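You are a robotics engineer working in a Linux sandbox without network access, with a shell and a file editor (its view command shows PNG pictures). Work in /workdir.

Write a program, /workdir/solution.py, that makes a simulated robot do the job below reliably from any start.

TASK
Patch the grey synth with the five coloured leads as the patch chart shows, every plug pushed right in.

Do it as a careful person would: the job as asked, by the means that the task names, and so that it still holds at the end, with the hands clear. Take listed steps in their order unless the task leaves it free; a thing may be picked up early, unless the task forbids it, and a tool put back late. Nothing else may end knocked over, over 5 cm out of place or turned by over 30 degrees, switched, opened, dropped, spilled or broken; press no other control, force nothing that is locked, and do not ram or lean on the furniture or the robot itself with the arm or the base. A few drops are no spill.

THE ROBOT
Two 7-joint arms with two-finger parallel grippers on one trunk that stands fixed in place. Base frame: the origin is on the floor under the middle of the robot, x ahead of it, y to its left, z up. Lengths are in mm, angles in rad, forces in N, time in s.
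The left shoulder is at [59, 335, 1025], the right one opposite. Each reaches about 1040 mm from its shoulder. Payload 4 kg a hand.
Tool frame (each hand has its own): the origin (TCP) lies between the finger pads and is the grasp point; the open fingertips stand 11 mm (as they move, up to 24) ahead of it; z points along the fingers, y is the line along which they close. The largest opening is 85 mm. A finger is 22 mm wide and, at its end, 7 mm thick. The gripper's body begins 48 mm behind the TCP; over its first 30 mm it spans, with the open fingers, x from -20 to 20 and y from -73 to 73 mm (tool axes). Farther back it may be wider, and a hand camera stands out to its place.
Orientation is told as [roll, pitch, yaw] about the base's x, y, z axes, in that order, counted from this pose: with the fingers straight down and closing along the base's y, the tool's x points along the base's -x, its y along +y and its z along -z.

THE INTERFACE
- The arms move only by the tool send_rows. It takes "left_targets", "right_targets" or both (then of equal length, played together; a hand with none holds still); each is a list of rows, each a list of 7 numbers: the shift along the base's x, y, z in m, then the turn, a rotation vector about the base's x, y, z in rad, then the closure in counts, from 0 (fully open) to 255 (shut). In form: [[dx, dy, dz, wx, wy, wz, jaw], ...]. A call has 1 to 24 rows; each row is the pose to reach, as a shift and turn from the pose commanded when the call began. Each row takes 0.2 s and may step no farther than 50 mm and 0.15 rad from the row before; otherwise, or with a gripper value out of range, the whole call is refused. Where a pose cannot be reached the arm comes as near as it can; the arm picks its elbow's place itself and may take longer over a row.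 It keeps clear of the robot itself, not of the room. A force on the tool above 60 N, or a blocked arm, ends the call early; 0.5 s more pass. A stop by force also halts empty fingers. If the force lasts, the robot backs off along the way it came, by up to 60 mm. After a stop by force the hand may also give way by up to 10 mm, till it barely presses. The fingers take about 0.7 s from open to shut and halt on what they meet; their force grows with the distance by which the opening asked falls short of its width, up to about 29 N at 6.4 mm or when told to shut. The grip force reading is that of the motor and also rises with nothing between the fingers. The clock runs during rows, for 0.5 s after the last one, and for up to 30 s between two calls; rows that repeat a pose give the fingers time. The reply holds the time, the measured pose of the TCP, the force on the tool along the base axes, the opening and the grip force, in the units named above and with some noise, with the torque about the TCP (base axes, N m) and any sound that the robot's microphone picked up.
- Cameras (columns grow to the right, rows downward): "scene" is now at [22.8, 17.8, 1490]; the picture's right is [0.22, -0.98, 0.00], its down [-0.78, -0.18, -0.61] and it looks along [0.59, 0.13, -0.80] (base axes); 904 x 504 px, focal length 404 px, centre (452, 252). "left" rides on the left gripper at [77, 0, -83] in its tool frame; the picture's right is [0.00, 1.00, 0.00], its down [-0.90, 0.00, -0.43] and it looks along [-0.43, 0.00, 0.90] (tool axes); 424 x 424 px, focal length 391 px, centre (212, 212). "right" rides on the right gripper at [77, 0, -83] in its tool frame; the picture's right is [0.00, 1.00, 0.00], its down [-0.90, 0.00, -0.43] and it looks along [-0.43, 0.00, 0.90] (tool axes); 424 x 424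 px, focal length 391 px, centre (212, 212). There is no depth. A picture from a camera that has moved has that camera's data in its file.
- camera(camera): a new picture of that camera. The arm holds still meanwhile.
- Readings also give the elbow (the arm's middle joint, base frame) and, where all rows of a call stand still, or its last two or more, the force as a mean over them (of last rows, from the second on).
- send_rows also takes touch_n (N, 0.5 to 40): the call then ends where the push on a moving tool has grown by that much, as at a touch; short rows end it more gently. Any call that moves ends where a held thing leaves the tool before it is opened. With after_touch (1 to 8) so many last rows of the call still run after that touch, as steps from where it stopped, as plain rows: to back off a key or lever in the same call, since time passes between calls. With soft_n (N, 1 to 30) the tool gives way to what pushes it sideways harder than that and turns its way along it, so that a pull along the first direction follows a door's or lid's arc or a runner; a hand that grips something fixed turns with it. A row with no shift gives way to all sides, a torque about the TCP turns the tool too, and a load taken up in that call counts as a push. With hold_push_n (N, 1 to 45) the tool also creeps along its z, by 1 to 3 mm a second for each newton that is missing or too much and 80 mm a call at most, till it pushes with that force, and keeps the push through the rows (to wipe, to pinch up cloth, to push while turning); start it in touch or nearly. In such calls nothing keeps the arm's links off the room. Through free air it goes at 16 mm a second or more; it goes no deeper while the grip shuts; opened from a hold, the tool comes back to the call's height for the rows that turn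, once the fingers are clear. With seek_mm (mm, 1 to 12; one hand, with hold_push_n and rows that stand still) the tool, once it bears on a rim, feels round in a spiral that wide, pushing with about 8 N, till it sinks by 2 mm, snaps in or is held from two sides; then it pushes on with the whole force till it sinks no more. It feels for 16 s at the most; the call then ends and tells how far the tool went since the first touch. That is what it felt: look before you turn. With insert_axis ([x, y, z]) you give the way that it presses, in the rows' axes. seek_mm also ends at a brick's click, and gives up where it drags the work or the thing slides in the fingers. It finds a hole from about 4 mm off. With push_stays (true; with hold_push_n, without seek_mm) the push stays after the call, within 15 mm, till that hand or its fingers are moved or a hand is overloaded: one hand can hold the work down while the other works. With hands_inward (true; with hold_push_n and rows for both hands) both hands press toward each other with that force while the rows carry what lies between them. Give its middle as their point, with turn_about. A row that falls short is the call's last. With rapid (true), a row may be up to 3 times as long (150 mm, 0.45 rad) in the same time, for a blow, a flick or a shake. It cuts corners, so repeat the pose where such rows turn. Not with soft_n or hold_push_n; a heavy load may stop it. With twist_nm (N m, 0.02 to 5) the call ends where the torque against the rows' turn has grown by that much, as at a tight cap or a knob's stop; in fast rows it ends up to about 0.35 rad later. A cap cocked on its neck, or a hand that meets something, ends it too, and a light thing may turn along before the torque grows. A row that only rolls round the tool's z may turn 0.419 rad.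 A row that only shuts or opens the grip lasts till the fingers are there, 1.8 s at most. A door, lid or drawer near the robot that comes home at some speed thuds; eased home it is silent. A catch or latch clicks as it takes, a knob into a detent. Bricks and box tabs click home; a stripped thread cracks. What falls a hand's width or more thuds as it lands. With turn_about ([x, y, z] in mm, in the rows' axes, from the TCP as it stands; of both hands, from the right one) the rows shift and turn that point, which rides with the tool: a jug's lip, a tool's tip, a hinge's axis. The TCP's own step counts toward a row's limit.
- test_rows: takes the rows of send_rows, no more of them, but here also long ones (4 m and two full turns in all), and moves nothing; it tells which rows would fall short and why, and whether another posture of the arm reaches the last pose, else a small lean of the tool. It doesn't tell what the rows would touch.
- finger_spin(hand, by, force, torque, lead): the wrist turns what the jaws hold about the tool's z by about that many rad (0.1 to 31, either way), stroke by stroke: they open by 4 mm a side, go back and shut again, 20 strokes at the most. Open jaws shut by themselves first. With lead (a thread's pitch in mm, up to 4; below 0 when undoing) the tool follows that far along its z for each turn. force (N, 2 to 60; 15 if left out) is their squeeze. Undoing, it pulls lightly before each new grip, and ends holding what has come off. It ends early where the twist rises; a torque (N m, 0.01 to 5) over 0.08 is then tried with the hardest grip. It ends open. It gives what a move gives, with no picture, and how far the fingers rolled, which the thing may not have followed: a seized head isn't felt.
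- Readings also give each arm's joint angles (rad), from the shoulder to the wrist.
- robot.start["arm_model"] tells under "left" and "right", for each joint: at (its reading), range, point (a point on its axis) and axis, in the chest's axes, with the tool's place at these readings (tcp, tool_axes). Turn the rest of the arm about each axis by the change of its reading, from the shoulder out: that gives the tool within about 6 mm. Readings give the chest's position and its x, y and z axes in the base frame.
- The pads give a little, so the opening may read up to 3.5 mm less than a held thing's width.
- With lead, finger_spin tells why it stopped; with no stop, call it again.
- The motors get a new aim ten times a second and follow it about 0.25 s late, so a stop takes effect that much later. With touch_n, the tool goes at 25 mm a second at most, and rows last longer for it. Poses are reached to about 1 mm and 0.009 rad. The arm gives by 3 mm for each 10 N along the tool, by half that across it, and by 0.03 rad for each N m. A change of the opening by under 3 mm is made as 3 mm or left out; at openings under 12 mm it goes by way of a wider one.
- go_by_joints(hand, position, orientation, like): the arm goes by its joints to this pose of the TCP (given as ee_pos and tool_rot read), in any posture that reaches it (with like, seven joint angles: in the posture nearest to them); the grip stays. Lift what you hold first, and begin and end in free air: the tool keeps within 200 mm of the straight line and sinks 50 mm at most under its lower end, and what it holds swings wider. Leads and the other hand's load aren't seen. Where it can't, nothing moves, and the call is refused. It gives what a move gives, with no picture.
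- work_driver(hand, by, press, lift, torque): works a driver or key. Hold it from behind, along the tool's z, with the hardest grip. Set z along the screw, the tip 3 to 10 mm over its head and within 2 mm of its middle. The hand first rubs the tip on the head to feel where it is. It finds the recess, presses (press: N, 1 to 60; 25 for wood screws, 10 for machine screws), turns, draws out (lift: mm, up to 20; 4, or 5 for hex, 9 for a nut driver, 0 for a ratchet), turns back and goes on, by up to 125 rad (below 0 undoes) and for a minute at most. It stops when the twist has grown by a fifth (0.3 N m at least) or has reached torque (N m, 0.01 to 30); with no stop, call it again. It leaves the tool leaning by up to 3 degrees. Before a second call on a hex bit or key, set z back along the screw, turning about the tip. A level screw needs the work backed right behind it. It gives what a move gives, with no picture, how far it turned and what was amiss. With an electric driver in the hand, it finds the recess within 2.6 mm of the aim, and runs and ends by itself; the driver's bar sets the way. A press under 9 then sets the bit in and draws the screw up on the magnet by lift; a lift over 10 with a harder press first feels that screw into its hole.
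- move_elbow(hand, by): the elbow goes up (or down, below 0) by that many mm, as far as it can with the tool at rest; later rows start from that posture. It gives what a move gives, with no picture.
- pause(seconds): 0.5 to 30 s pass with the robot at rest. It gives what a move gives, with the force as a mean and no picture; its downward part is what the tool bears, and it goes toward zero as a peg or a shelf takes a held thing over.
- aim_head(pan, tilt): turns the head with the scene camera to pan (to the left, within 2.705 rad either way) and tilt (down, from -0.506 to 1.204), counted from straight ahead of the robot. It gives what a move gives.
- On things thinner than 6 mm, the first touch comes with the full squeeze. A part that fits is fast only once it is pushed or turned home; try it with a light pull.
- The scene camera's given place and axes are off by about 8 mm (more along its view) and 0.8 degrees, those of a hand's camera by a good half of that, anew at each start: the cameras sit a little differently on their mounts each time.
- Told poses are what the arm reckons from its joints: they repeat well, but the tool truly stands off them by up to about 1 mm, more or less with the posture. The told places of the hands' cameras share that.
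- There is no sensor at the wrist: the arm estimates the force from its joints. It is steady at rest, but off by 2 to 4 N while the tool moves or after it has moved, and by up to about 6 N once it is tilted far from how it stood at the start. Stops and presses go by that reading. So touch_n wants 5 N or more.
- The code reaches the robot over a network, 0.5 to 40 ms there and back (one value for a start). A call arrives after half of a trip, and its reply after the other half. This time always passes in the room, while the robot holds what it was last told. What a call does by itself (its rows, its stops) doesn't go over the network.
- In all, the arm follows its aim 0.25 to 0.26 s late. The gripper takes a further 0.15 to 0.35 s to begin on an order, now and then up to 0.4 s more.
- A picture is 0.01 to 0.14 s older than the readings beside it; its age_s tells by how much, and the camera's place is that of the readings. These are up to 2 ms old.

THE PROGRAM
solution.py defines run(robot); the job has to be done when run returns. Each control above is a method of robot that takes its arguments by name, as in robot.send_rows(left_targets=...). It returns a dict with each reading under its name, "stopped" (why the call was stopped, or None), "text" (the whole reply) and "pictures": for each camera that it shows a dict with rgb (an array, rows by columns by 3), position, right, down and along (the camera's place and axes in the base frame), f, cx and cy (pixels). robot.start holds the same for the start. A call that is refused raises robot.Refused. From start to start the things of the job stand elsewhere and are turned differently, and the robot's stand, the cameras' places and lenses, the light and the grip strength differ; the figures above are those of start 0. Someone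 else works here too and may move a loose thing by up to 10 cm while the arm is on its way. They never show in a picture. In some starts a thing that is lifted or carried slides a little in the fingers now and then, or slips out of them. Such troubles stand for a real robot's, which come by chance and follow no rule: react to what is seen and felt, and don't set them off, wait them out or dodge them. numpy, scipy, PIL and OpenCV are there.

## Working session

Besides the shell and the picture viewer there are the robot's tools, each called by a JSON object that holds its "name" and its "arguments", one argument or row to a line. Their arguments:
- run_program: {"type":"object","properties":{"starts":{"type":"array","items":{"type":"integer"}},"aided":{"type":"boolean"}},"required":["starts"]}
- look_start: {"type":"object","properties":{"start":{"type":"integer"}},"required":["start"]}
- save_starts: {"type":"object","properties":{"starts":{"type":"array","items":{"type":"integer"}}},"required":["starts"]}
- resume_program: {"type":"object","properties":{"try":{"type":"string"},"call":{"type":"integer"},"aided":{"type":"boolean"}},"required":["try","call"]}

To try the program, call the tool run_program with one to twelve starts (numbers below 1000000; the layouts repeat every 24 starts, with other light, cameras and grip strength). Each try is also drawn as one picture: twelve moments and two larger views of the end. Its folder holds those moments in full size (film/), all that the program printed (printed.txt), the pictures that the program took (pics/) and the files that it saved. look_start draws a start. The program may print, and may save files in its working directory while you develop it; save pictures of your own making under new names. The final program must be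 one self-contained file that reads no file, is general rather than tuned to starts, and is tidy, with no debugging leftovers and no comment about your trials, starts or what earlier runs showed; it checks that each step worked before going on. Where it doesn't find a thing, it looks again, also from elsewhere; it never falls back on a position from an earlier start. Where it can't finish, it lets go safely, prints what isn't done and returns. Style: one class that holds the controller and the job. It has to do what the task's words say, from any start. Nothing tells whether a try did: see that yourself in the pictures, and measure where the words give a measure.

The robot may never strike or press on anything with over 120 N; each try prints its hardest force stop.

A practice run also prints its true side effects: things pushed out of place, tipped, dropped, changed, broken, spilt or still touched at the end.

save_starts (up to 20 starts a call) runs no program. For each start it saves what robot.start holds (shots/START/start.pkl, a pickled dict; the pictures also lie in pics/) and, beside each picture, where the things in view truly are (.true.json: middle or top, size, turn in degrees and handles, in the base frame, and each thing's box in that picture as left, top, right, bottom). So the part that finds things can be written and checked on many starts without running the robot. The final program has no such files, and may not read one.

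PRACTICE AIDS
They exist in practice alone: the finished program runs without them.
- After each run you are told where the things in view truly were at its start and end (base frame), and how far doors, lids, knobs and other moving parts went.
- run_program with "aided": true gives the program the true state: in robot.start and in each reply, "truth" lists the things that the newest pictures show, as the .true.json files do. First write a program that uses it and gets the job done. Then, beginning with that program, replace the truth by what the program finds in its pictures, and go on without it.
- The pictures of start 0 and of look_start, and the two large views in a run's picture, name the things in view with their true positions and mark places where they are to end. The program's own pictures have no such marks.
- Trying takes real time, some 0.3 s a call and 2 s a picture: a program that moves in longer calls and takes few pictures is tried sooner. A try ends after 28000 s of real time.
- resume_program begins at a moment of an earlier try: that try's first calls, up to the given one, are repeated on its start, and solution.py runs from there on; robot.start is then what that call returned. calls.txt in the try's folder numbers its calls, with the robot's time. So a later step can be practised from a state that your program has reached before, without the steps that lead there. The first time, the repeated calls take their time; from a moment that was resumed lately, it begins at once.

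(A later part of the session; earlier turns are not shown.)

{"name": "run_program", "arguments": {
  "starts": [0,2,3,4,5,6,7,8,9,10,11,12],
  "aided": true
}}

```text
start 0: the program ran to its end; ended at 1219 s after 732 calls; force stops 0; side effects: none; picture: runs/016_start0/film.png
truly, at the start (base frame, mm): green patch lead middle [604.0, 402.0, 733.0]; green plug middle [698.0, 408.0, 736.0], turned -99.0 degrees; green plug middle [692.0, 366.0, 736.0], turned -99.0 degrees; red patch lead middle [557.0, 262.0, 733.0]; red plug middle [629.0, 322.0, 736.0], turned -63.0 degrees; red plug middle [648.0, 284.0, 736.0], turned -63.0 degrees; white patch lead middle [522.0, 154.0, 733.0]; white plug middle [616.0, 149.0, 736.0], turned -105.0 degrees; white plug middle [605.0, 109.0, 736.0], turned -105.0 degrees; yellow patch lead middle [470.0, 30.0, 733.0]; yellow plug middle [562.0, 52.0, 736.0], turned -90.0 degrees; yellow plug middle [562.0, 10.0, 736.0], turned -90.0 degrees; blue patch lead middle [518.0, -37.0, 733.0]; blue plug middle [609.0, -62.0, 736.0], turned -119.0 degrees; blue plug middle [589.0, -99.0, 736.0], turned -119.0 degrees; patch synth middle [726.0, 75.0, 780.0], turned -87.0 degrees
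truly, at the end (base frame, mm): green patch lead middle [593.0, 71.0, 768.0]; green plug middle [586.0, 179.0, 738.0], turned -131.0 degrees; green plug middle [668.0, 6.0, 802.0], turned -87.0 degrees; red patch lead middle [575.0, 140.0, 766.0]; red plug middle [658.0, 196.0, 802.0], turned -87.0 degrees; red plug middle [662.0, 101.0, 767.0], turned -87.0 degrees; white patch lead middle [610.0, -109.0, 756.0]; white plug middle [669.0, -32.0, 802.0], turned -86.0 degrees; white plug middle [557.0, -152.0, 736.0], turned -139.0 degrees; yellow patch lead middle [597.0, 98.0, 763.0]; yellow plug middle [666.0, 44.0, 802.0], turned -88.0 degrees; yellow plug middle [659.0, 177.0, 767.0], turned -87.0 degrees; blue patch lead middle [533.0, 59.0, 744.0]; blue plug middle [667.0, 25.0, 767.0], turned -87.0 degrees; blue plug middle [484.0, 9.0, 736.0], turned -134.0 degrees; patch synth middle [726.0, 75.0, 780.0], turned -87.0 degrees
Not done: too many attempts failed. Leads not patched: green, blue, white.
filled 7 time 1218.6 attempts 54

start 2: the program ran to its end; ended at 1076 s after 629 calls; force stops 0; side effects: none; picture: runs/016_start2/film.png
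truly, at the start (base frame, mm): green patch lead middle [613.0, 293.0, 733.0]; green plug middle [703.0, 319.0, 736.0], turned -86.0 degrees; green plug middle [706.0, 277.0, 736.0], turned -86.0 degrees; red patch lead middle [463.0, 219.0, 733.0]; red plug middle [557.0, 223.0, 736.0], turned -101.0 degrees; red plug middle [549.0, 181.0, 736.0], turned -101.0 degrees; white patch lead middle [490.0, 142.0, 733.0]; white plug middle [583.0, 137.0, 736.0], turned -106.0 degrees; white plug middle [572.0, 96.0, 736.0], turned -106.0 degrees; yellow patch lead middle [488.0, 61.0, 733.0]; yellow plug middle [581.0, 46.0, 736.0], turned -112.0 degrees; yellow plug middle [565.0, 7.0, 736.0], turned -112.0 degrees; blue patch lead middle [504.0, -106.0, 733.0]; blue plug middle [590.0, -68.0, 736.0], turned -79.0 degrees; blue plug middle [598.0, -109.0, 736.0], turned -79.0 degrees; model head middle [511.0, -256.0, 740.0], turned -60.0 degrees
truly, at the end (base frame, mm): green patch lead middle [623.0, -17.0, 765.0]; green plug middle [683.0, 48.0, 767.0], turned -75.0 degrees; green plug middle [697.0, -7.0, 802.0], turned 104.0 degrees; red patch lead middle [577.0, 111.0, 770.0]; red plug middle [650.0, 177.0, 802.0], turned -76.0 degrees; red plug middle [673.0, 85.0, 767.0], turned -76.0 degrees; white patch lead middle [624.0, -75.0, 775.0]; white plug middle [706.0, -43.0, 802.0], turned -76.0 degrees; white plug middle [711.0, -62.0, 767.0], turned -76.0 degrees; yellow patch lead middle [593.0, 69.0, 769.0]; yellow plug middle [655.0, 159.0, 767.0], turned -76.0 degrees; yellow plug middle [687.0, 30.0, 802.0], turned -76.0 degrees; blue patch lead middle [611.0, 26.0, 766.0]; blue plug middle [678.0, 67.0, 802.0], turned 106.0 degrees; blue plug middle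 [692.0, 12.0, 767.0], turned -76.0 degrees; patch synth middle [740.0, 73.0, 780.0], turned -76.0 degrees
filled 10 time 1076.1 attempts 33

start 3: the program ran to its end; ended at 633 s after 374 calls; force stops 0; side effects: none; picture: runs/016_start3/film.png
truly, at the start (base frame, mm): green patch lead middle [431.0, 274.0, 733.0]; green plug middle [506.0, 328.0, 736.0], turned -65.0 degrees; green plug middle [524.0, 294.0, 736.0], turned -69.0 degrees; red patch lead middle [456.0, 208.0, 733.0]; red plug middle [548.0, 228.0, 736.0], turned -87.0 degrees; red plug middle [548.0, 187.0, 736.0], turned -93.0 degrees; white patch lead middle [460.0, 137.0, 733.0]; white plug middle [551.0, 156.0, 736.0], turned -91.0 degrees; white plug middle [551.0, 114.0, 736.0], turned -91.0 degrees; yellow patch lead middle [434.0, 47.0, 733.0]; yellow plug middle [525.0, 71.0, 736.0], turned -88.0 degrees; yellow plug middle [527.0, 29.0, 736.0], turned -88.0 degrees; blue patch lead middle [436.0, -50.0, 733.0]; blue plug middle [524.0, -17.0, 736.0], turned -83.0 degrees; blue plug middle [530.0, -59.0, 736.0], turned -83.0 degrees; lamp arm middle [559.0, -237.0, 759.0], turned -100.0 degrees
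truly, at the end (base frame, mm): green patch lead middle [521.0, 99.0, 780.0]; green plug middle [599.0, 44.0, 802.0], turned -99.0 degrees; green plug middle [607.0, 101.0, 767.0], turned -99.0 degrees; red patch lead middle [536.0, 202.0, 766.0]; red plug middle [628.0, 232.0, 802.0], turned -99.0 degrees; red plug middle [613.0, 138.0, 767.0], turned -99.0 degrees; white patch lead middle [504.0, 16.0, 772.0]; white plug middle [593.0, 7.0, 802.0], turned -99.0 degrees; white plug middle [590.0, -12.0, 767.0], turned -99.0 degrees; yellow patch lead middle [533.0, 151.0, 765.0]; yellow plug middle [625.0, 213.0, 767.0], turned -98.0 degrees; yellow plug middle [604.0, 82.0, 802.0], turned -99.0 degrees; blue patch lead middle [523.0, 106.0, 778.0]; blue plug middle [601.0, 63.0, 767.0], turned -99.0 degrees; blue plug middle [610.0, 119.0, 802.0], turned -99.0 degrees; patch synth middle [670.0, 100.0, 780.0], turned -99.0 degrees
filled 10 time 632.6 attempts 12

start 4: the program ran to its end; ended at 938 s after 561 calls; force stops 0; side effects: none; picture: runs/016_start4/film.png
truly, at the start (base frame, mm): green patch lead middle [448.0, 282.0, 733.0]; green plug middle [538.0, 310.0, 736.0], turned -85.0 degrees; green plug middle [541.0, 269.0, 736.0], turned -85.0 degrees; red patch lead middle [410.0, 223.0, 733.0]; red plug middle [504.0, 231.0, 736.0], turned -98.0 degrees; red plug middle [498.0, 189.0, 736.0], turned -98.0 degrees; white patch lead middle [412.0, 152.0, 733.0]; white plug middle [505.0, 150.0, 736.0], turned -104.0 degrees; white plug middle [495.0, 109.0, 736.0], turned -104.0 degrees; yellow patch lead middle [570.0, -114.0, 733.0]; yellow plug middle [653.0, -67.0, 736.0], turned -74.0 degrees; yellow plug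 middle [664.0, -108.0, 736.0], turned -74.0 degrees; blue patch lead middle [454.0, -96.0, 733.0]; blue plug middle [545.0, -72.0, 736.0], turned -89.0 degrees; blue plug middle [546.0, -114.0, 736.0], turned -89.0 degrees; lamp arm middle [558.0, -238.0, 759.0], turned -100.0 degrees
truly, at the end (base frame, mm): green patch lead middle [575.0, 95.0, 781.0]; green plug middle [657.0, 65.0, 802.0], turned -94.0 degrees; green plug middle [661.0, 122.0, 767.0], turned -94.0 degrees; red patch lead middle [580.0, 214.0, 770.0]; red plug middle [670.0, 254.0, 802.0], turned -94.0 degrees; red plug middle [663.0, 160.0, 767.0], turned -94.0 degrees; white patch lead middle [568.0, 8.0, 769.0]; white plug middle [654.0, 27.0, 802.0], turned -94.0 degrees; white plug middle [653.0, 8.0, 767.0], turned -94.0 degrees; yellow patch lead middle [586.0, 165.0, 758.0]; yellow plug middle [669.0, 235.0, 767.0], turned -94.0 degrees; yellow plug middle [659.0, 103.0, 802.0], turned -94.0 degrees; blue patch lead middle [579.0, 124.0, 775.0]; blue plug middle [658.0, 84.0, 767.0], turned -94.0 degrees; blue plug middle [662.0, 140.0, 802.0], turned -93.0 degrees; patch synth middle [723.0, 127.0, 780.0], turned -94.0 degrees
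filled 10 time 937.6 attempts 26

start 5: the program ran to its end; ended at 815 s after 480 calls; force stops 0; side effects: none; picture: runs/016_start5/film.png
truly, at the start (base frame, mm): green patch lead middle [474.0, 345.0, 733.0]; green plug middle [567.0, 353.0, 736.0], turned -98.0 degrees; green plug middle [561.0, 311.0, 736.0], turned -98.0 degrees; red patch lead middle [533.0, 206.0, 733.0]; red plug middle [624.0, 228.0, 736.0], turned -86.0 degrees; red plug middle [626.0, 192.0, 736.0], turned -90.0 degrees; white patch lead middle [515.0, 143.0, 733.0]; white plug middle [608.0, 129.0, 736.0], turned -108.0 degrees; white plug middle [593.0, 92.0, 736.0], turned -112.0 degrees; yellow patch lead middle [501.0, 26.0, 733.0]; yellow plug middle [594.0, 40.0, 736.0], turned -94.0 degrees; yellow plug middle [591.0, -2.0, 736.0], turned -94.0 degrees; blue patch lead middle [583.0, -127.0, 733.0]; blue plug middle [672.0, -96.0, 736.0], turned -84.0 degrees; blue plug middle [676.0, -138.0, 736.0], turned -84.0 degrees; black piano key middle [528.0, -696.0, 744.0], turned -93.0 degrees
truly, at the end (base frame, mm): green patch lead middle [619.0, 115.0, 771.0]; green plug middle [695.0, 80.0, 802.0], turned -100.0 degrees; green plug middle [705.0, 136.0, 767.0], turned -100.0 degrees; red patch lead middle [638.0, 239.0, 759.0]; red plug middle [728.0, 267.0, 802.0], turned -100.0 degrees; red plug middle [711.0, 174.0, 767.0], turned -100.0 degrees; white patch lead middle [603.0, 49.0, 794.0]; white plug middle [689.0, 42.0, 802.0], turned -100.0 degrees; white plug middle [685.0, 24.0, 767.0], turned -100.0 degrees; yellow patch lead middle [649.0, 187.0, 760.0]; yellow plug middle [702.0, 117.0, 802.0], turned -100.0 degrees;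 yellow plug middle [725.0, 248.0, 767.0], turned -99.0 degrees; blue patch lead middle [623.0, 139.0, 771.0]; blue plug middle [698.0, 99.0, 767.0], turned -100.0 degrees; blue plug middle [708.0, 155.0, 802.0], turned -99.0 degrees; patch synth middle [767.0, 135.0, 780.0], turned -100.0 degrees
filled 10 time 814.9 attempts 22

start 6: the program ran to its end; ended at 925 s after 542 calls; force stops 0; side effects: none; picture: runs/016_start6/film.png
truly, at the start (base frame, mm): green patch lead middle [517.0, 470.0, 733.0]; green plug middle [606.0, 439.0, 736.0], turned -122.0 degrees; green plug middle [583.0, 403.0, 736.0], turned -122.0 degrees; red patch lead middle [460.0, 318.0, 733.0]; red plug middle [553.0, 306.0, 736.0], turned -111.0 degrees; red plug middle [538.0, 266.0, 736.0], turned -111.0 degrees; white patch lead middle [462.0, 134.0, 733.0]; white plug middle [545.0, 176.0, 736.0], turned -76.0 degrees; white plug middle [556.0, 135.0, 736.0], turned -76.0 degrees; yellow patch lead middle [440.0, 48.0, 733.0]; yellow plug middle [527.0, 86.0, 736.0], turned -79.0 degrees; yellow plug middle [534.0, 45.0, 736.0], turned -79.0 degrees; blue patch lead middle [556.0, -84.0, 733.0]; blue plug middle [649.0, -71.0, 736.0], turned -95.0 degrees; blue plug middle [645.0, -112.0, 736.0], turned -95.0 degrees; model head middle [461.0, -206.0, 740.0], turned -60.0 degrees
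truly, at the end (base frame, mm): green patch lead middle [518.0, 99.0, 781.0]; green plug middle [600.0, 62.0, 802.0], turned -94.0 degrees; green plug middle [604.0, 119.0, 767.0], turned -94.0 degrees; red patch lead middle [526.0, 215.0, 763.0]; red plug middle [614.0, 252.0, 802.0], turned -94.0 degrees; red plug middle [607.0, 157.0, 767.0], turned -94.0 degrees; white patch lead middle [520.0, -14.0, 776.0]; white plug middle [597.0, 24.0, 802.0], turned -94.0 degrees; white plug middle [596.0, 5.0, 767.0], turned -94.0 degrees; yellow patch lead middle [528.0, 164.0, 762.0]; yellow plug middle [612.0, 233.0, 767.0], turned -94.0 degrees; yellow plug middle [603.0, 100.0, 802.0], turned -94.0 degrees; blue patch lead middle [515.0, 122.0, 778.0]; blue plug middle [606.0, 138.0, 802.0], turned -94.0 degrees; blue plug middle [599.0, 81.0, 767.0], turned -94.0 degrees; patch synth middle [666.0, 124.0, 780.0], turned -94.0 degrees
filled 10 time 924.8 attempts 30

start 7: the program ran to its end; ended at 683 s after 407 calls; force stops 0; side effects: none; picture: runs/016_start7/film.png
truly, at the start (base frame, mm): green patch lead middle [603.0, 352.0, 733.0]; green plug middle [690.0, 387.0, 736.0], turned -81.0 degrees; green plug middle [697.0, 345.0, 736.0], turned -81.0 degrees; red patch lead middle [501.0, 248.0, 733.0]; red plug middle [595.0, 249.0, 736.0], turned -103.0 degrees; red plug middle [586.0, 208.0, 736.0], turned -102.0 degrees; white patch lead middle [502.0, 133.0, 733.0]; white plug middle [595.0, 126.0, 736.0], turned -107.0 degrees; white plug middle [583.0, 86.0, 736.0], turned -107.0 degrees; yellow patch lead middle [454.0, 39.0, 733.0]; yellow plug middle [548.0, 43.0, 736.0], turned -100.0 degrees; yellow plug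 middle [541.0, 2.0, 736.0], turned -100.0 degrees; blue patch lead middle [595.0, -146.0, 733.0]; blue plug middle [666.0, -85.0, 736.0], turned -62.0 degrees; blue plug middle [685.0, -122.0, 736.0], turned -62.0 degrees; model head middle [511.0, -256.0, 740.0], turned -60.0 degrees
truly, at the end (base frame, mm): green patch lead middle [564.0, 92.0, 769.0]; green plug middle [646.0, 67.0, 802.0], turned -91.0 degrees; green plug middle [647.0, 124.0, 767.0], turned -91.0 degrees; red patch lead middle [562.0, 215.0, 766.0]; red plug middle [650.0, 257.0, 802.0], turned -91.0 degrees; red plug middle [648.0, 162.0, 767.0], turned -91.0 degrees; white patch lead middle [556.0, 25.0, 773.0]; white plug middle [645.0, 29.0, 802.0], turned -91.0 degrees; white plug middle [645.0, 10.0, 767.0], turned -91.0 degrees; yellow patch lead middle [564.0, 172.0, 771.0]; yellow plug middle [649.0, 238.0, 767.0], turned -91.0 degrees; yellow plug middle [647.0, 105.0, 802.0], turned -91.0 degrees; blue patch lead middle [557.0, 121.0, 773.0]; blue plug middle [647.0, 143.0, 802.0], turned -91.0 degrees; blue plug middle [646.0, 86.0, 767.0], turned -91.0 degrees; patch synth middle [709.0, 132.0, 780.0], turned -91.0 degrees
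filled 10 time 683.3 attempts 17

start 8: the program ran to its end; ended at 1159 s after 715 calls; force stops 2, the hardest at 60 N; side effects: none; picture: runs/016_start8/film.png
truly, at the start (base frame, mm): green patch lead middle [596.0, 414.0, 733.0]; green plug middle [687.0, 392.0, 736.0], turned -116.0 degrees; green plug middle [668.0, 354.0, 736.0], turned -116.0 degrees; red patch lead middle [494.0, 269.0, 733.0]; red plug middle [585.0, 295.0, 736.0], turned -87.0 degrees; red plug middle [585.0, 253.0, 736.0], turned -84.0 degrees; white patch lead middle [461.0, 182.0, 733.0]; white plug middle [551.0, 188.0, 736.0], turned -95.0 degrees; white plug middle [553.0, 174.0, 736.0], turned -87.0 degrees; yellow patch lead middle [509.0, 97.0, 736.0]; yellow plug middle [593.0, 111.0, 737.0], turned 108.0 degrees; yellow plug middle [602.0, 85.0, 736.0], turned 77.0 degrees; blue patch lead middle [517.0, 23.0, 733.0]; blue plug middle [616.0, 3.0, 736.0], turned -110.0 degrees; blue plug middle [586.0, -27.0, 736.0], turned -106.0 degrees; model head middle [511.0, -206.0, 740.0], turned -60.0 degrees
truly, at the end (base frame, mm): green patch lead middle [596.0, 137.0, 767.0]; green plug middle [687.0, 145.0, 767.0], turned -103.0 degrees; green plug middle [674.0, 90.0, 802.0], turned -103.0 degrees; red patch lead middle [621.0, 250.0, 769.0]; red plug middle [717.0, 275.0, 802.0], turned -103.0 degrees; red plug middle [696.0, 182.0, 767.0], turned -103.0 degrees; white patch lead middle [396.0, -8.0, 729.0]; white plug middle [417.0, 84.0, 736.0], turned -24.0 degrees; white plug middle [438.0, 69.0, 736.0], turned -12.0 degrees; yellow patch lead middle [435.0, 481.0, 736.0]; yellow plug middle [485.0, 404.0, 737.0], turned 42.0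 degrees; yellow plug middle [466.0, 399.0, 736.0], turned 12.0 degrees; blue patch lead middle [569.0, 94.0, 742.0]; blue plug middle [679.0, 108.0, 767.0], turned -103.0 degrees; blue plug middle [592.0, -19.0, 736.0], turned -153.0 degrees; patch synth middle [749.0, 141.0, 780.0], turned -103.0 degrees
Not done: too many attempts failed. Leads not patched: yellow, blue, white.
filled 5 time 1159.3 attempts 45

start 9: the program ran to its end; ended at 1541 s after 958 calls; force stops 0; side effects: none; picture: runs/016_start9/film.png
truly, at the start (base frame, mm): green patch lead middle [464.0, 277.0, 733.0]; green plug middle [545.0, 324.0, 736.0], turned -73.0 degrees; green plug middle [557.0, 284.0, 736.0], turned -73.0 degrees; red patch lead middle [458.0, 194.0, 734.0]; red plug middle [541.0, 240.0, 736.0], turned -74.0 degrees; red plug middle [551.0, 200.0, 736.0], turned -75.0 degrees; white patch lead middle [472.0, 137.0, 734.0]; white plug middle [566.0, 131.0, 736.0], turned -102.0 degrees; white plug middle [553.0, 92.0, 736.0], turned -104.0 degrees; yellow patch lead middle [475.0, 40.0, 733.0]; yellow plug middle [569.0, 41.0, 736.0], turned -102.0 degrees; yellow plug middle [560.0, 0.0, 736.0], turned -102.0 degrees; blue patch lead middle [474.0, -95.0, 733.0]; blue plug middle [567.0, -81.0, 736.0], turned -95.0 degrees; blue plug middle [563.0, -123.0, 736.0], turned -95.0 degrees; model head middle [511.0, -256.0, 740.0], turned -60.0 degrees
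truly, at the end (base frame, mm): green patch lead middle [574.0, 55.0, 770.0]; green plug middle [667.0, 85.0, 767.0], turned -101.0 degrees; green plug middle [657.0, 29.0, 802.0], turned -100.0 degrees; red patch lead middle [618.0, 198.0, 772.0]; red plug middle [675.0, 122.0, 767.0], turned -101.0 degrees; red plug middle [692.0, 215.0, 802.0], turned -100.0 degrees; white patch lead middle [561.0, -6.0, 769.0]; white plug middle [651.0, -9.0, 802.0], turned -100.0 degrees; white plug middle [647.0, -27.0, 767.0], turned -100.0 degrees; yellow patch lead middle [613.0, 141.0, 764.0]; yellow plug middle [665.0, 66.0, 802.0], turned -101.0 degrees; yellow plug middle [689.0, 197.0, 767.0], turned -100.0 degrees; blue patch lead middle [579.0, 90.0, 788.0]; blue plug middle [672.0, 103.0, 802.0], turned -100.0 degrees; blue plug middle [661.0, 47.0, 767.0], turned -100.0 degrees; patch synth middle [730.0, 83.0, 780.0], turned -100.0 degrees
filled 10 time 1541.1 attempts 62

start 10: the program ran to its end; ended at 849 s after 492 calls; force stops 0; side effects: none; picture: runs/016_start10/film.png
truly, at the start (base frame, mm): green patch lead middle [577.0, 432.0, 733.0]; green plug middle [644.0, 498.0, 736.0], turned -58.0 degrees; green plug middle [666.0, 462.0, 736.0], turned -58.0 degrees; red patch lead middle [422.0, 302.0, 733.0]; red plug middle [512.0, 329.0, 736.0], turned -86.0 degrees; red plug middle [515.0, 287.0, 736.0], turned -86.0 degrees; white patch lead middle [452.0, 242.0, 733.0]; white plug middle [546.0, 247.0, 736.0], turned -99.0 degrees; white plug middle [539.0, 206.0, 736.0], turned -99.0 degrees; yellow patch lead middle [426.0, 108.0, 733.0]; yellow plug middle [512.0, 145.0, 736.0], turned -80.0 degrees; yellow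 plug middle [520.0, 104.0, 736.0], turned -80.0 degrees; blue patch lead middle [557.0, -6.0, 733.0]; blue plug middle [651.0, -13.0, 736.0], turned -108.0 degrees; blue plug middle [638.0, -53.0, 736.0], turned -108.0 degrees; model head middle [461.0, -156.0, 740.0], turned -60.0 degrees
truly, at the end (base frame, mm): green patch lead middle [590.0, 97.0, 761.0]; green plug middle [654.0, 165.0, 767.0], turned -71.0 degrees; green plug middle [673.0, 111.0, 802.0], turned -70.0 degrees; red patch lead middle [551.0, 225.0, 759.0]; red plug middle [610.0, 290.0, 802.0], turned -70.0 degrees; red plug middle [641.0, 201.0, 767.0], turned -68.0 degrees; white patch lead middle [604.0, 37.0, 775.0]; white plug middle [686.0, 76.0, 802.0], turned -71.0 degrees; white plug middle [692.0, 58.0, 767.0], turned -70.0 degrees; yellow patch lead middle [563.0, 179.0, 764.0]; yellow plug middle [616.0, 272.0, 767.0], turned -70.0 degrees; yellow plug middle [660.0, 147.0, 802.0], turned -70.0 degrees; blue patch lead middle [575.0, 130.0, 775.0]; blue plug middle [667.0, 129.0, 767.0], turned -71.0 degrees; blue plug middle [648.0, 183.0, 802.0], turned -71.0 degrees; patch synth middle [709.0, 195.0, 780.0], turned -70.0 degrees
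filled 10 time 848.6 attempts 24

start 11: the program ran to its end; ended at 772 s after 426 calls; force stops 0; side effects: none; picture: runs/016_start11/film.png
truly, at the start (base frame, mm): green patch lead middle [415.0, 434.0, 733.0]; green plug middle [508.0, 421.0, 736.0], turned -110.0 degrees; green plug middle [493.0, 382.0, 736.0], turned -110.0 degrees; red patch lead middle [567.0, 458.0, 733.0]; red plug middle [661.0, 448.0, 736.0], turned -109.0 degrees; red plug middle [647.0, 408.0, 736.0], turned -109.0 degrees; white patch lead middle [430.0, 222.0, 733.0]; white plug middle [521.0, 245.0, 736.0], turned -89.0 degrees; white plug middle [522.0, 203.0, 736.0], turned -89.0 degrees; yellow patch lead middle [405.0, 116.0, 733.0]; yellow plug middle [497.0, 139.0, 736.0], turned -89.0 degrees; yellow plug middle [498.0, 97.0, 736.0], turned -89.0 degrees; blue patch lead middle [466.0, -39.0, 733.0]; blue plug middle [544.0, 14.0, 736.0], turned -69.0 degrees; blue plug middle [559.0, -25.0, 736.0], turned -69.0 degrees; model head middle [461.0, -156.0, 740.0], turned -60.0 degrees
truly, at the end (base frame, mm): green patch lead middle [523.0, 169.0, 785.0]; green plug middle [603.0, 122.0, 802.0], turned -99.0 degrees; green plug middle [611.0, 179.0, 767.0], turned -99.0 degrees; red patch lead middle [550.0, 279.0, 766.0]; red plug middle [617.0, 216.0, 767.0], turned -99.0 degrees; red plug middle [631.0, 310.0, 802.0], turned -98.0 degrees; white patch lead middle [507.0, 88.0, 777.0]; white plug middle [597.0, 85.0, 802.0], turned -99.0 degrees; white plug middle [594.0, 66.0, 767.0], turned -99.0 degrees; yellow patch lead middle [537.0, 229.0, 762.0]; yellow plug middle [628.0, 291.0, 767.0], turned -98.0 degrees; yellow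 plug middle [608.0, 160.0, 802.0], turned -98.0 degrees; blue patch lead middle [520.0, 173.0, 780.0]; blue plug middle [614.0, 197.0, 802.0], turned -98.0 degrees; blue plug middle [605.0, 141.0, 767.0], turned -98.0 degrees; patch synth middle [673.0, 179.0, 780.0], turned -99.0 degrees
filled 10 time 772.2 attempts 14

start 12: the program ran to its end; ended at 614 s after 346 calls; force stops 0; side effects: none; picture: runs/016_start12/film.png
truly, at the start (base frame, mm): green patch lead middle [566.0, 462.0, 733.0]; green plug middle [654.0, 492.0, 736.0], turned -83.0 degrees; green plug middle [659.0, 451.0, 736.0], turned -83.0 degrees; red patch lead middle [466.0, 386.0, 733.0]; red plug middle [557.0, 408.0, 736.0], turned -90.0 degrees; red plug middle [557.0, 366.0, 736.0], turned -90.0 degrees; white patch lead middle [512.0, 323.0, 733.0]; white plug middle [605.0, 335.0, 736.0], turned -95.0 degrees; white plug middle [601.0, 293.0, 736.0], turned -95.0 degrees; yellow patch lead middle [506.0, 222.0, 733.0]; yellow plug middle [599.0, 231.0, 736.0], turned -97.0 degrees; yellow plug middle [594.0, 189.0, 736.0], turned -97.0 degrees; blue patch lead middle [499.0, 44.0, 733.0]; blue plug middle [593.0, 51.0, 736.0], turned -100.0 degrees; blue plug middle [586.0, 9.0, 736.0], turned -99.0 degrees; model head middle [461.0, -155.0, 740.0], turned -60.0 degrees
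truly, at the end (base frame, mm): green patch lead middle [563.0, 223.0, 780.0]; green plug middle [644.0, 180.0, 802.0], turned -95.0 degrees; green plug middle [648.0, 237.0, 767.0], turned -94.0 degrees; red patch lead middle [567.0, 331.0, 770.0]; red plug middle [658.0, 369.0, 802.0], turned -94.0 degrees; red plug middle [651.0, 275.0, 767.0], turned -94.0 degrees; white patch lead middle [555.0, 153.0, 769.0]; white plug middle [641.0, 142.0, 802.0], turned -94.0 degrees; white plug middle [640.0, 123.0, 767.0], turned -94.0 degrees; yellow patch lead middle [571.0, 281.0, 763.0]; yellow plug middle [657.0, 350.0, 767.0], turned -94.0 degrees; yellow plug middle [647.0, 218.0, 802.0], turned -94.0 degrees; blue patch lead middle [563.0, 232.0, 778.0]; blue plug middle [646.0, 199.0, 767.0], turned -94.0 degrees; blue plug middle [650.0, 256.0, 802.0], turned -94.0 degrees; patch synth middle [710.0, 242.0, 780.0], turned -94.0 degrees
filled 10 time 613.7 attempts 10
```

```bash
cd /workdir && ls && wc -l src/* && cat lg.sh mk.sh
```

```text
ba0.py
ba1.py
base.py
e1.py
ed.py
exp.py
hands.py
lay.py
lg.sh
map999.png
maps.py
mk.sh
mkexp.py
mo.py
mont.py
pics
pushes.py
rec.py
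runs
seg.sh
shots
sol_keep.py
solution.py
src
start0
syn.py
t_ch.py
t_ch0.py
t_col.py
t_drag.py
t_hand.py
t_ik.py
t_ik2.py
t_insp.py
t_map.py
t_plan.py
t_plug.py
t_reach.py
t_syn.py
t_wall.py
t_white.py
trail.py
v
  214 src/a_head.py
  113 src/b_move.py
  205 src/c_see.py
   92 src/d_map.py
  185 src/e_plan.py
  268 src/f_act.py
   45 src/z_dbg.py
 1122 total
# usage: lg.sh RUN [starts...]  short digest
r=$1; shift
for s in "$@"; do echo "#### $r $s"; grep -v -E "standoff| push|down|true in|plan cost|loose|close|shut 1[12]|took|posture| front .*True| probe 0 0 . *[45]" runs/${r}_start$s/log.txt | sed -e 's/ width 1[12].[05]//' -e 's/panel \[ *[-0-9. ]*\]$//' -e "s/{'red.*//" | cut -c1-200; done
cd /workdir; if [ "$1" = final ]; then cat src/[a-y]_*.py > solution.py; else cat src/*.py > solution.py; fi; python3 -m pyflakes solution.py 2>/dev/null; python3 -c "import solution"
```

```bash
cd /workdir && cat src/a_head.py src/b_move.py
```

```text
"""Patches the synth as its chart shows, one plug at a time, with the left hand.

Lengths are in mm, angles in rad. A hand pose is [x, y, z, yaw, roll, tilt]: the camera side of the
hand faces the heading yaw, the fingers point ahead by tilt, and the hand leans to its right by roll.
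Places at the synth are (u, d, h): right of the panel's middle, in front of it and over the table.
"""
from functools import cache, partial
from types import SimpleNamespace

import cv2
import numpy as np
from scipy import ndimage
from scipy.optimize import least_squares
from scipy.spatial.transform import Rotation

TABLE = 730.0
UP = np.array([0.0, 0.0, 1.0])

# The hand, in its tool frame.
TCP = np.zeros(3)
LENS = np.array([77.0, 0.0, -83.0])
FINGER_REACH, FINGER_HALF_WIDTH = 23.5, 11.0
OPEN, FOR_PLUG, FOR_CORD, SHUT = 0, 196, 214, 255
# Cross-sections (z, x from, x to, half-width in y) of the nearly shut hand and wrist, and of the camera.
HAND_SECTIONS = ((23, -11, 11, 18), (0, -13, 13, 25), (-26, -16, 16, 41), (-62, -16, 16, 64), (-90, -36, 36, 46),
                 (-140, -42, 42, 42), (-160, -48, 80, 50), (-360, -48, 48, 55))
CAMERA_SECTIONS = ((-72, 55, 102, 24), (-115, 55, 112, 24))
# Ways to take a plug, the best first: the hand's tilt, and how far ahead of the plug's middle the fingers reach.
GRIPS = ((0.26, 9.0), (0.26, 4.0), (0.39, 5.0), (0.52, 6.0))
CORD_GRIPS = ((0.0, 11.0), (0.26, 16.0))
LEAN = np.radians(30)

# The left arm. Its posture is changed at HOME, where there is room on all sides.
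SHOULDER, WRIST = np.array([59.0, 335.0, 1025.0]), np.array([0.0, 0.0, -309.0])
WRIST_REACH, ELBOW_RADIUS = 712.0, 55.0
NEAREST = 450.0         # the x short of which the arm is cramped
HOME = np.array([520.0, 200.0, 1010.0, 0.0, 0.0, 0.15])

# The synth. Jacks 0 to 6 are the upper row and 7 to 13 the lower one, each from the left.
SYNTH_HALF_WIDTH, SYNTH_DEPTH, SYNTH_HEIGHT = 158.0, 99.0, 100.0
JACKS = np.array([(-123.5 + 38 * k + 19 * row, 0, 72.5 - 35 * row) for row in (0, 1) for k in range(7)])

# The chart draws the panel enlarged on a leaning card, its upper jacks at this height.
CHART_SCALE, CHART_LEAN, CHART_HEIGHT = 1.3, np.radians(30), 125.0

# A plug, along its axis from its middle.
PIN_TIP, BARREL_FRONT, BARREL_BACK, BOOT_END = 27.0, 13.0, -17.0, -27.0
PLUG_RADIUS, PIN_LENGTH = 6.0, PIN_TIP - BARREL_FRONT
LEAD_LENGTH = 320.0     # from the middle of one plug to that of the other

CARRY_HEIGHT = 95.0
SNAG_FORCE = 8.0
PUSH_FORCE = 24.0       # more would shift the synth
SAG = 1.2               # how far the pin's tip dips under a light push
# Where the pin feels for a jack (right, up), and the dips that a plug may have in the fingers.
PROBES = sorted(((1.8 * column, 2.0 * row + column % 2) for column in range(-2, 3) for row in range(-2, 3)),
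                key=lambda offset: np.hypot(offset[0], offset[1] - 0.4))[:20]
DIPS = (0.0, 0.1, 0.2, 0.3, -0.1)
ROOM = 19.0             # free space that the fingers need beside a plug's axis
ROUNDS = 45
# Where the table is mapped from: how far to either side, in front of the panel and up.
SURVEYS = ((190, 90, 370), (270, 190, 370), (260, 10, 330), (110, 130, 280))

# Hue, its tolerance and the saturation of the coloured leads.
HUES = {'red': (2, 14, 0.66), 'yellow': (46, 11, 0.72), 'green': (130, 35, 0.44), 'blue': (219, 20, 0.60)}
COLOURS = (*HUES, 'white')


def ahead(yaw):
    return np.array([np.cos(yaw), np.sin(yaw), 0.0])


def hand_axes(yaw, roll, tilt):
    return Rotation.from_euler('ZXY', [yaw, roll, -tilt]).as_matrix() * [1, -1, -1]


def nearest_turn(angle, reference=-0.4):
    """The same direction as angle, within half a turn of reference, by default the way the arm reaches out."""
    return reference + (angle - reference + np.pi) % (2 * np.pi) - np.pi


def tool_frames(poses, point=TCP, step=45.0):
    """The tool's places and axes, a row apart, that take a point of it through the poses."""
    poses = np.array(poses, float)
    path = [poses[0]]
    for stop in poses[1:]:
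        turn = np.abs(stop[3:] - path[-1][3:]).sum()
        way = np.linalg.norm(stop[:3] - path[-1][:3]) + turn * np.linalg.norm(point)
        path += list(np.linspace(path[-1], stop, 2 + int(max(way / step, turn / 0.14)))[1:])
    return [(pose[:3] - hand_axes(*pose[3:]) @ point, hand_axes(*pose[3:])) for pose in path]


def grid(*ranges):
    """All combinations of the given values, one to a row."""
    return np.stack(np.meshgrid(*ranges, indexing='ij'), -1).reshape(-1, len(ranges)).astype(float)


def span(half, step):
    return np.arange(-half, half + step / 2, step)


def placed(points, poses):
    """Points (ahead, left, ...) of a thing at each of its poses (x, y, yaw): poses by points by coordinates."""
    points, poses = np.asarray(points, float), np.atleast_2d(poses)
    cos, sin = np.cos(poses[:, 2:3]), np.sin(poses[:, 2:3])
    result = np.repeat(points[None], len(poses), 0)
    result[..., 0] = poses[:, 0:1] + cos * points[:, 0] - sin * points[:, 1]
    result[..., 1] = poses[:, 1:2] + sin * points[:, 0] + cos * points[:, 1]
    return result


def relative(points, pose):
    """How far ahead and to the left of a pose (x, y, yaw) the points are."""
    return placed(points[:, :2] - pose[:2], [0, 0, -pose[2]])[0].T


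def polyline(*corners, step=4.0):
    return np.concatenate([np.linspace(a, b, 2 + int(np.linalg.norm(np.subtract(b, a)) / step))
                           for a, b in zip(corners, corners[1:])])


def drawn_along(chain, target):
    """The shapes that a chain of points (x, y) takes as its first is drawn straight to target."""
    shapes, lengths = [chain], np.linalg.norm(np.diff(chain, axis=0), axis=1)
    for place in np.linspace(chain[0], target, 7)[1:]:
        shape = [place]
        for point, length in zip(shapes[-1][1:], lengths):
            shape.append(shape[-1] + (point - shape[-1]) * min(1, length / np.linalg.norm(point - shape[-1])))
        shapes.append(shape)
    return np.array(shapes)


def heading(offsets):
    return np.arctan2(offsets[..., 1], offsets[..., 0])


def hand_outline():
    """Points along the edges of the hand, in its tool frame."""
    return np.concatenate([polyline(*[(section[x], y * section[3], section[0]) for section in sections], step=12)
                           for sections in (HAND_SECTIONS, CAMERA_SECTIONS) for x in (1, 2) for y in (-1, 0, 1)])


@cache
def lean_for(jack, filled):
    """The roll with which the hand passes the plugs in the filled jacks round a jack; None if there is none."""
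    u, _, h = (JACKS[list(filled - {jack})] - JACKS[jack]).T
    z, _, _, half_width = np.transpose(HAND_SECTIONS)
    for lean in (0, LEAN, -LEAN):
        aside, up = u * np.cos(lean) - h * np.sin(lean), u * np.sin(lean) + h * np.cos(lean)
        if (np.abs(aside) > PLUG_RADIUS + np.interp(up, FINGER_REACH - 2 - z, half_width, left=-np.inf)).all():
            return lean
    return None


def table_grasp(pose, tilt, front):
    """The hand's pose with its fingertips just over the table, reaching to front ahead of a pose (x, y, yaw)."""
    low = FINGER_REACH * np.cos(tilt) + FINGER_HALF_WIDTH * np.sin(tilt)
    fore = FINGER_REACH * np.sin(tilt) + FINGER_HALF_WIDTH * np.cos(tilt)
    return np.r_[np.r_[pose[:2], TABLE + low + 0.8] + ahead(pose[2]) * (front - fore), nearest_turn(pose[2]), 0, tilt]


def held(pose, grasp):
    """A plug at a pose (x, y, yaw) on the table as a grasp holds it: its tip in the tool frame and the hand's tilt."""
    tip = np.r_[pose[:2], TABLE + PLUG_RADIUS] + PIN_TIP * ahead(grasp[3])
    return SimpleNamespace(tip=(tip - grasp[:3]) @ hand_axes(*grasp[3:]) * [1, 0, 1], tilt=grasp[5])


def sample(image, pixels):
    """The image's values at pixels (..., column and row); zero outside it."""
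    return ndimage.map_coordinates(image, np.moveaxis(pixels[..., ::-1], -1, 0), order=1)


def tints(rgb):
    """For each coloured lead, how well each pixel fits its colour, from 0 to 1; then hue and saturation."""
    hue, saturation, value = cv2.split(cv2.cvtColor(rgb / np.float32(255), cv2.COLOR_RGB2HSV))
    saturation = saturation * value / (value + 0.05)
    fits = {}
    for colour, (middle, tolerance, full) in HUES.items():
        off = np.abs((hue - middle + 180) % 360 - 180)
        fits[colour] = np.clip((saturation / full - 0.2) / 0.65, 0, 1) * np.clip(3 - 2.5 * off / tolerance, 0, 1)
    return fits, hue, saturation


def bright_strips(light, tinted, known):
    """How much each pixel of a map looks like part of a bright thing that is no wider than a plug, from 0 to 1."""
    light = cv2.GaussianBlur(light, (0, 0), 0.8)
    usual = ndimage.percentile_filter(np.where(known, light, np.median(light[known]))[2::5, 2::5], 70, 11)
    bare = np.where(cv2.dilate(tinted, np.ones((5, 5))) < 0.4, light, cv2.resize(usual, light.shape[::-1]))
    ground = cv2.morphologyEx(np.where(known, bare, np.float32(255)), cv2.MORPH_OPEN,
                              cv2.getStructuringElement(cv2.MORPH_ELLIPSE, (17, 17)))
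    return np.clip((light / (ground + 1) - 1.14) / 0.26, 0, 1)


class Patcher:
    def __init__(self, robot):
        self.robot = robot
        self.state = robot.start
        self.jaw = OPEN
        self.mount = np.zeros(6)      # how the hand camera truly sits: shift and turn in its own axes
        self.panel = None             # x, y and yaw of the foot of the panel's middle
        self.sightings = []           # (view, jack, pixel)
        self.chart = None             # x, y and yaw of the drawing on the chart
        self.patch = {}               # colour: its two jacks
        self.filled = {}              # jack: colour
        self.checked = True           # whether the synth and its plugs are known to be as noted
        self.popped = False           # whether a plug was heard coming out since they were looked at
        self.wall = SHOULDER[1] + 120     # the y of the wall on the left; taken as close till it is seen
        self.edge = None              # the x of the table's front edge
        self.offsets = [SAG / 2 * UP]     # from jacks as seen to where the pin was best aimed
        self.map = None
        self.attempts = []            # (colour, place) of each plug or cord that has been tried for
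        self.freed = None             # the colour of the plug that has just been drawn free
        self.outline = hand_outline()

    # ------------------------------------------------------------------ moving

    def tool(self, hand='left'):
        """The measured place and axes of a tool."""
        turn = Rotation.from_euler('xyz', self.state[hand + '_tool_rot']).as_matrix()
        return np.array(self.state[hand + '_ee_pos'], float), turn * [-1, 1, -1]

    def pose(self, point=TCP):
        """The left hand's pose, told for a point of its tool frame."""
        place, axes = self.tool()
        yaw, roll, pitch = Rotation.from_matrix(axes * [1, -1, -1]).as_euler('ZXY')
        return np.r_[place + axes @ point, nearest_turn(yaw), roll, -pitch]

    def send(self, rows, **options):
        self.state = self.robot.send_rows(left_targets=[[*map(float, row), self.jaw] for row in rows], **options)
        self.popped |= self.heard('pop')

    def heard(self, sound):
        return any(line.startswith('heard') and sound in line for line in self.state['text'].splitlines())

    def travel(self, *stops, point=TCP, step=45.0, rest=1, **options):
        """Takes a point of the tool through the poses given. Tells whether it arrived."""
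        frames = tool_frames([self.pose(point), *stops], point, step)
        frames += frames[-1:] * rest
        for first in range(0, len(frames) - 1, 20):
            (place, axes), *following = frames[first:first + 21]
            self.send([np.r_[(p - place) / 1000, Rotation.from_matrix(a @ axes.T).as_rotvec()] for p, a in following],
                      **options)
            if self.state['stopped'] or np.linalg.norm(self.tool()[0] - following[-1][0]) > 12:
                return False
        miss = self.pose(point) - stops[-1]
        return np.linalg.norm(miss[:3]) < 4 and np.linalg.norm(miss[3:]) < 0.04

    def settle(self, pose, point=TCP):
        """Takes out what little is left between the measured pose and the one wanted. Tells whether it is little."""
        for _ in range(2):
            miss = self.pose(point) - pose
            if np.linalg.norm(miss[:3]) > 3:
                return False
            if np.linalg.norm(miss[:3]) > 0.4 or np.linalg.norm(miss[3:]) > 0.006:
                self.travel(pose, point=point, step=5)
        return np.linalg.norm((self.pose(point) - pose)[:3]) < 1.5

    def nudge(self, shift, step=2.5, rest=2):
        """Shifts the commanded pose, which differs from the measured one while the hand pushes."""
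        count = 1 + int(np.linalg.norm(shift) / step)
        self.send([np.r_[np.asarray(shift) * min(k / count, 1) / 1000, 0, 0, 0] for k in range(1, count + rest + 1)])

    def set_jaw(self, jaw):
        self.jaw = jaw
        self.send([np.zeros(6)] * 2)
        return self.state['left_grip_width']

    def force(self):
        return np.array(self.state['left_wrist_force'], float)

    def arm(self, postures):
        """For each row of joint angles: the joints' places and axes, and the tool's place and axes."""
        model = self.robot.start['arm_model']['left']
        turn = np.tile(np.transpose(self.state['chest axes']), (len(postures), 1, 1))
        shift, places, axes = self.state['chest position'], [], []
        for point, axis, angles in zip(model['point'], model['axis'], (postures - model['at']).T):
            places.append(turn @ point + shift)
            axes.append(turn @ axis)
            turn = Rotation.from_rotvec(axes[-1] * angles[:, None]).as_matrix() @ turn
            shift = places[-1] - turn @ point
        return np.stack(places, 1), np.stack(axes, 1), turn @ model['tcp'] + shift, turn @ np.transpose(model['tool_axes'])

    def foresee(self, postures, frames):
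        """Where postures lead as the arm follows tool frames by the least joint motion, and their margins.

        A margin tells how far the elbow stays from the wall and the head, and the joints from their ends.
        """
        low, high = np.transpose(self.robot.start['arm_model']['left']['range'])
        margins = []
        for place, axes in frames:
            joints, spins, tcp, tool = self.arm(postures)
            effects = np.concatenate([np.cross(spins, tcp[:, None] - joints) / 1000, spins], 2)
            miss = np.c_[(place - tcp) / 1000, Rotation.from_matrix(axes @ tool.transpose(0, 2, 1)).as_rotvec()]
            elbow = joints[:, 3]
            margins += [self.wall - ELBOW_RADIUS - elbow[:, 1], np.hypot(elbow[:, 0], elbow[:, 1]) - 170,
                        250 * np.minimum(postures - low, high - postures).min(1)]
            damped = effects.transpose(0, 2, 1) @ effects + 2e-4 * np.eye(6)
            postures = postures + (effects @ np.linalg.solve(damped, miss[..., None]))[..., 0]
        return postures, np.min(margins, 0)

    def take_posture(self, *poses):
        """Puts the arm, at home, into the posture from which it follows the hand through the poses most freely."""
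        guesses = np.array([(0.3 + 0.7 * swing, 0.3, swing, 1.7, -0.3 * swing, 1, -0.3) for swing in span(1.6, 0.1)])
        postures, _ = self.foresee(guesses, tool_frames([HOME]) * 6)
        _, margins = self.foresee(postures, tool_frames([HOME, *poses, HOME], step=25))
        self.note('posture', margins.round()[::2], ndimage.minimum_filter1d(margins, 3).argmax())
        turn = Rotation.from_matrix(hand_axes(*HOME[3:]) * [-1, 1, -1]).as_euler('xyz')
        self.state = self.robot.go_by_joints(hand='left', position=HOME[:3].tolist(), orientation=turn.tolist(),
                                             like=postures[ndimage.minimum_filter1d(margins, 3).argmax()].tolist())
        self.note('   took', postures[ndimage.minimum_filter1d(margins, 3).argmax()], np.array(self.state['left_joint angles']), self.pose() - HOME)

    def prepare(self, *poses):
        """Changes the arm's posture unless it can follow the hand through the poses and home as it is."""
        frames = tool_frames([self.pose(), *poses, HOME], step=25)
        if self.foresee(np.array([self.state['left_joint angles']]), frames)[1][0] < 35:
            self.travel(HOME)
            self.take_posture(*poses)

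    def clear_the_stage(self):
        """Parks the right hand and takes the left one home, where its camera is on the far side."""
        shift = (np.array([380, -400, 1120]) - self.tool('right')[0]) / 1000
        count = 1 + int(np.linalg.norm(shift) / 0.045)
        self.state = self.robot.send_rows(
            right_targets=[[*map(float, shift * k / count), 0, 0, 0, OPEN] for k in range(1, count + 1)])
        self.travel(np.r_[HOME[:3], self.pose()[3:]])
        self.take_posture()
```

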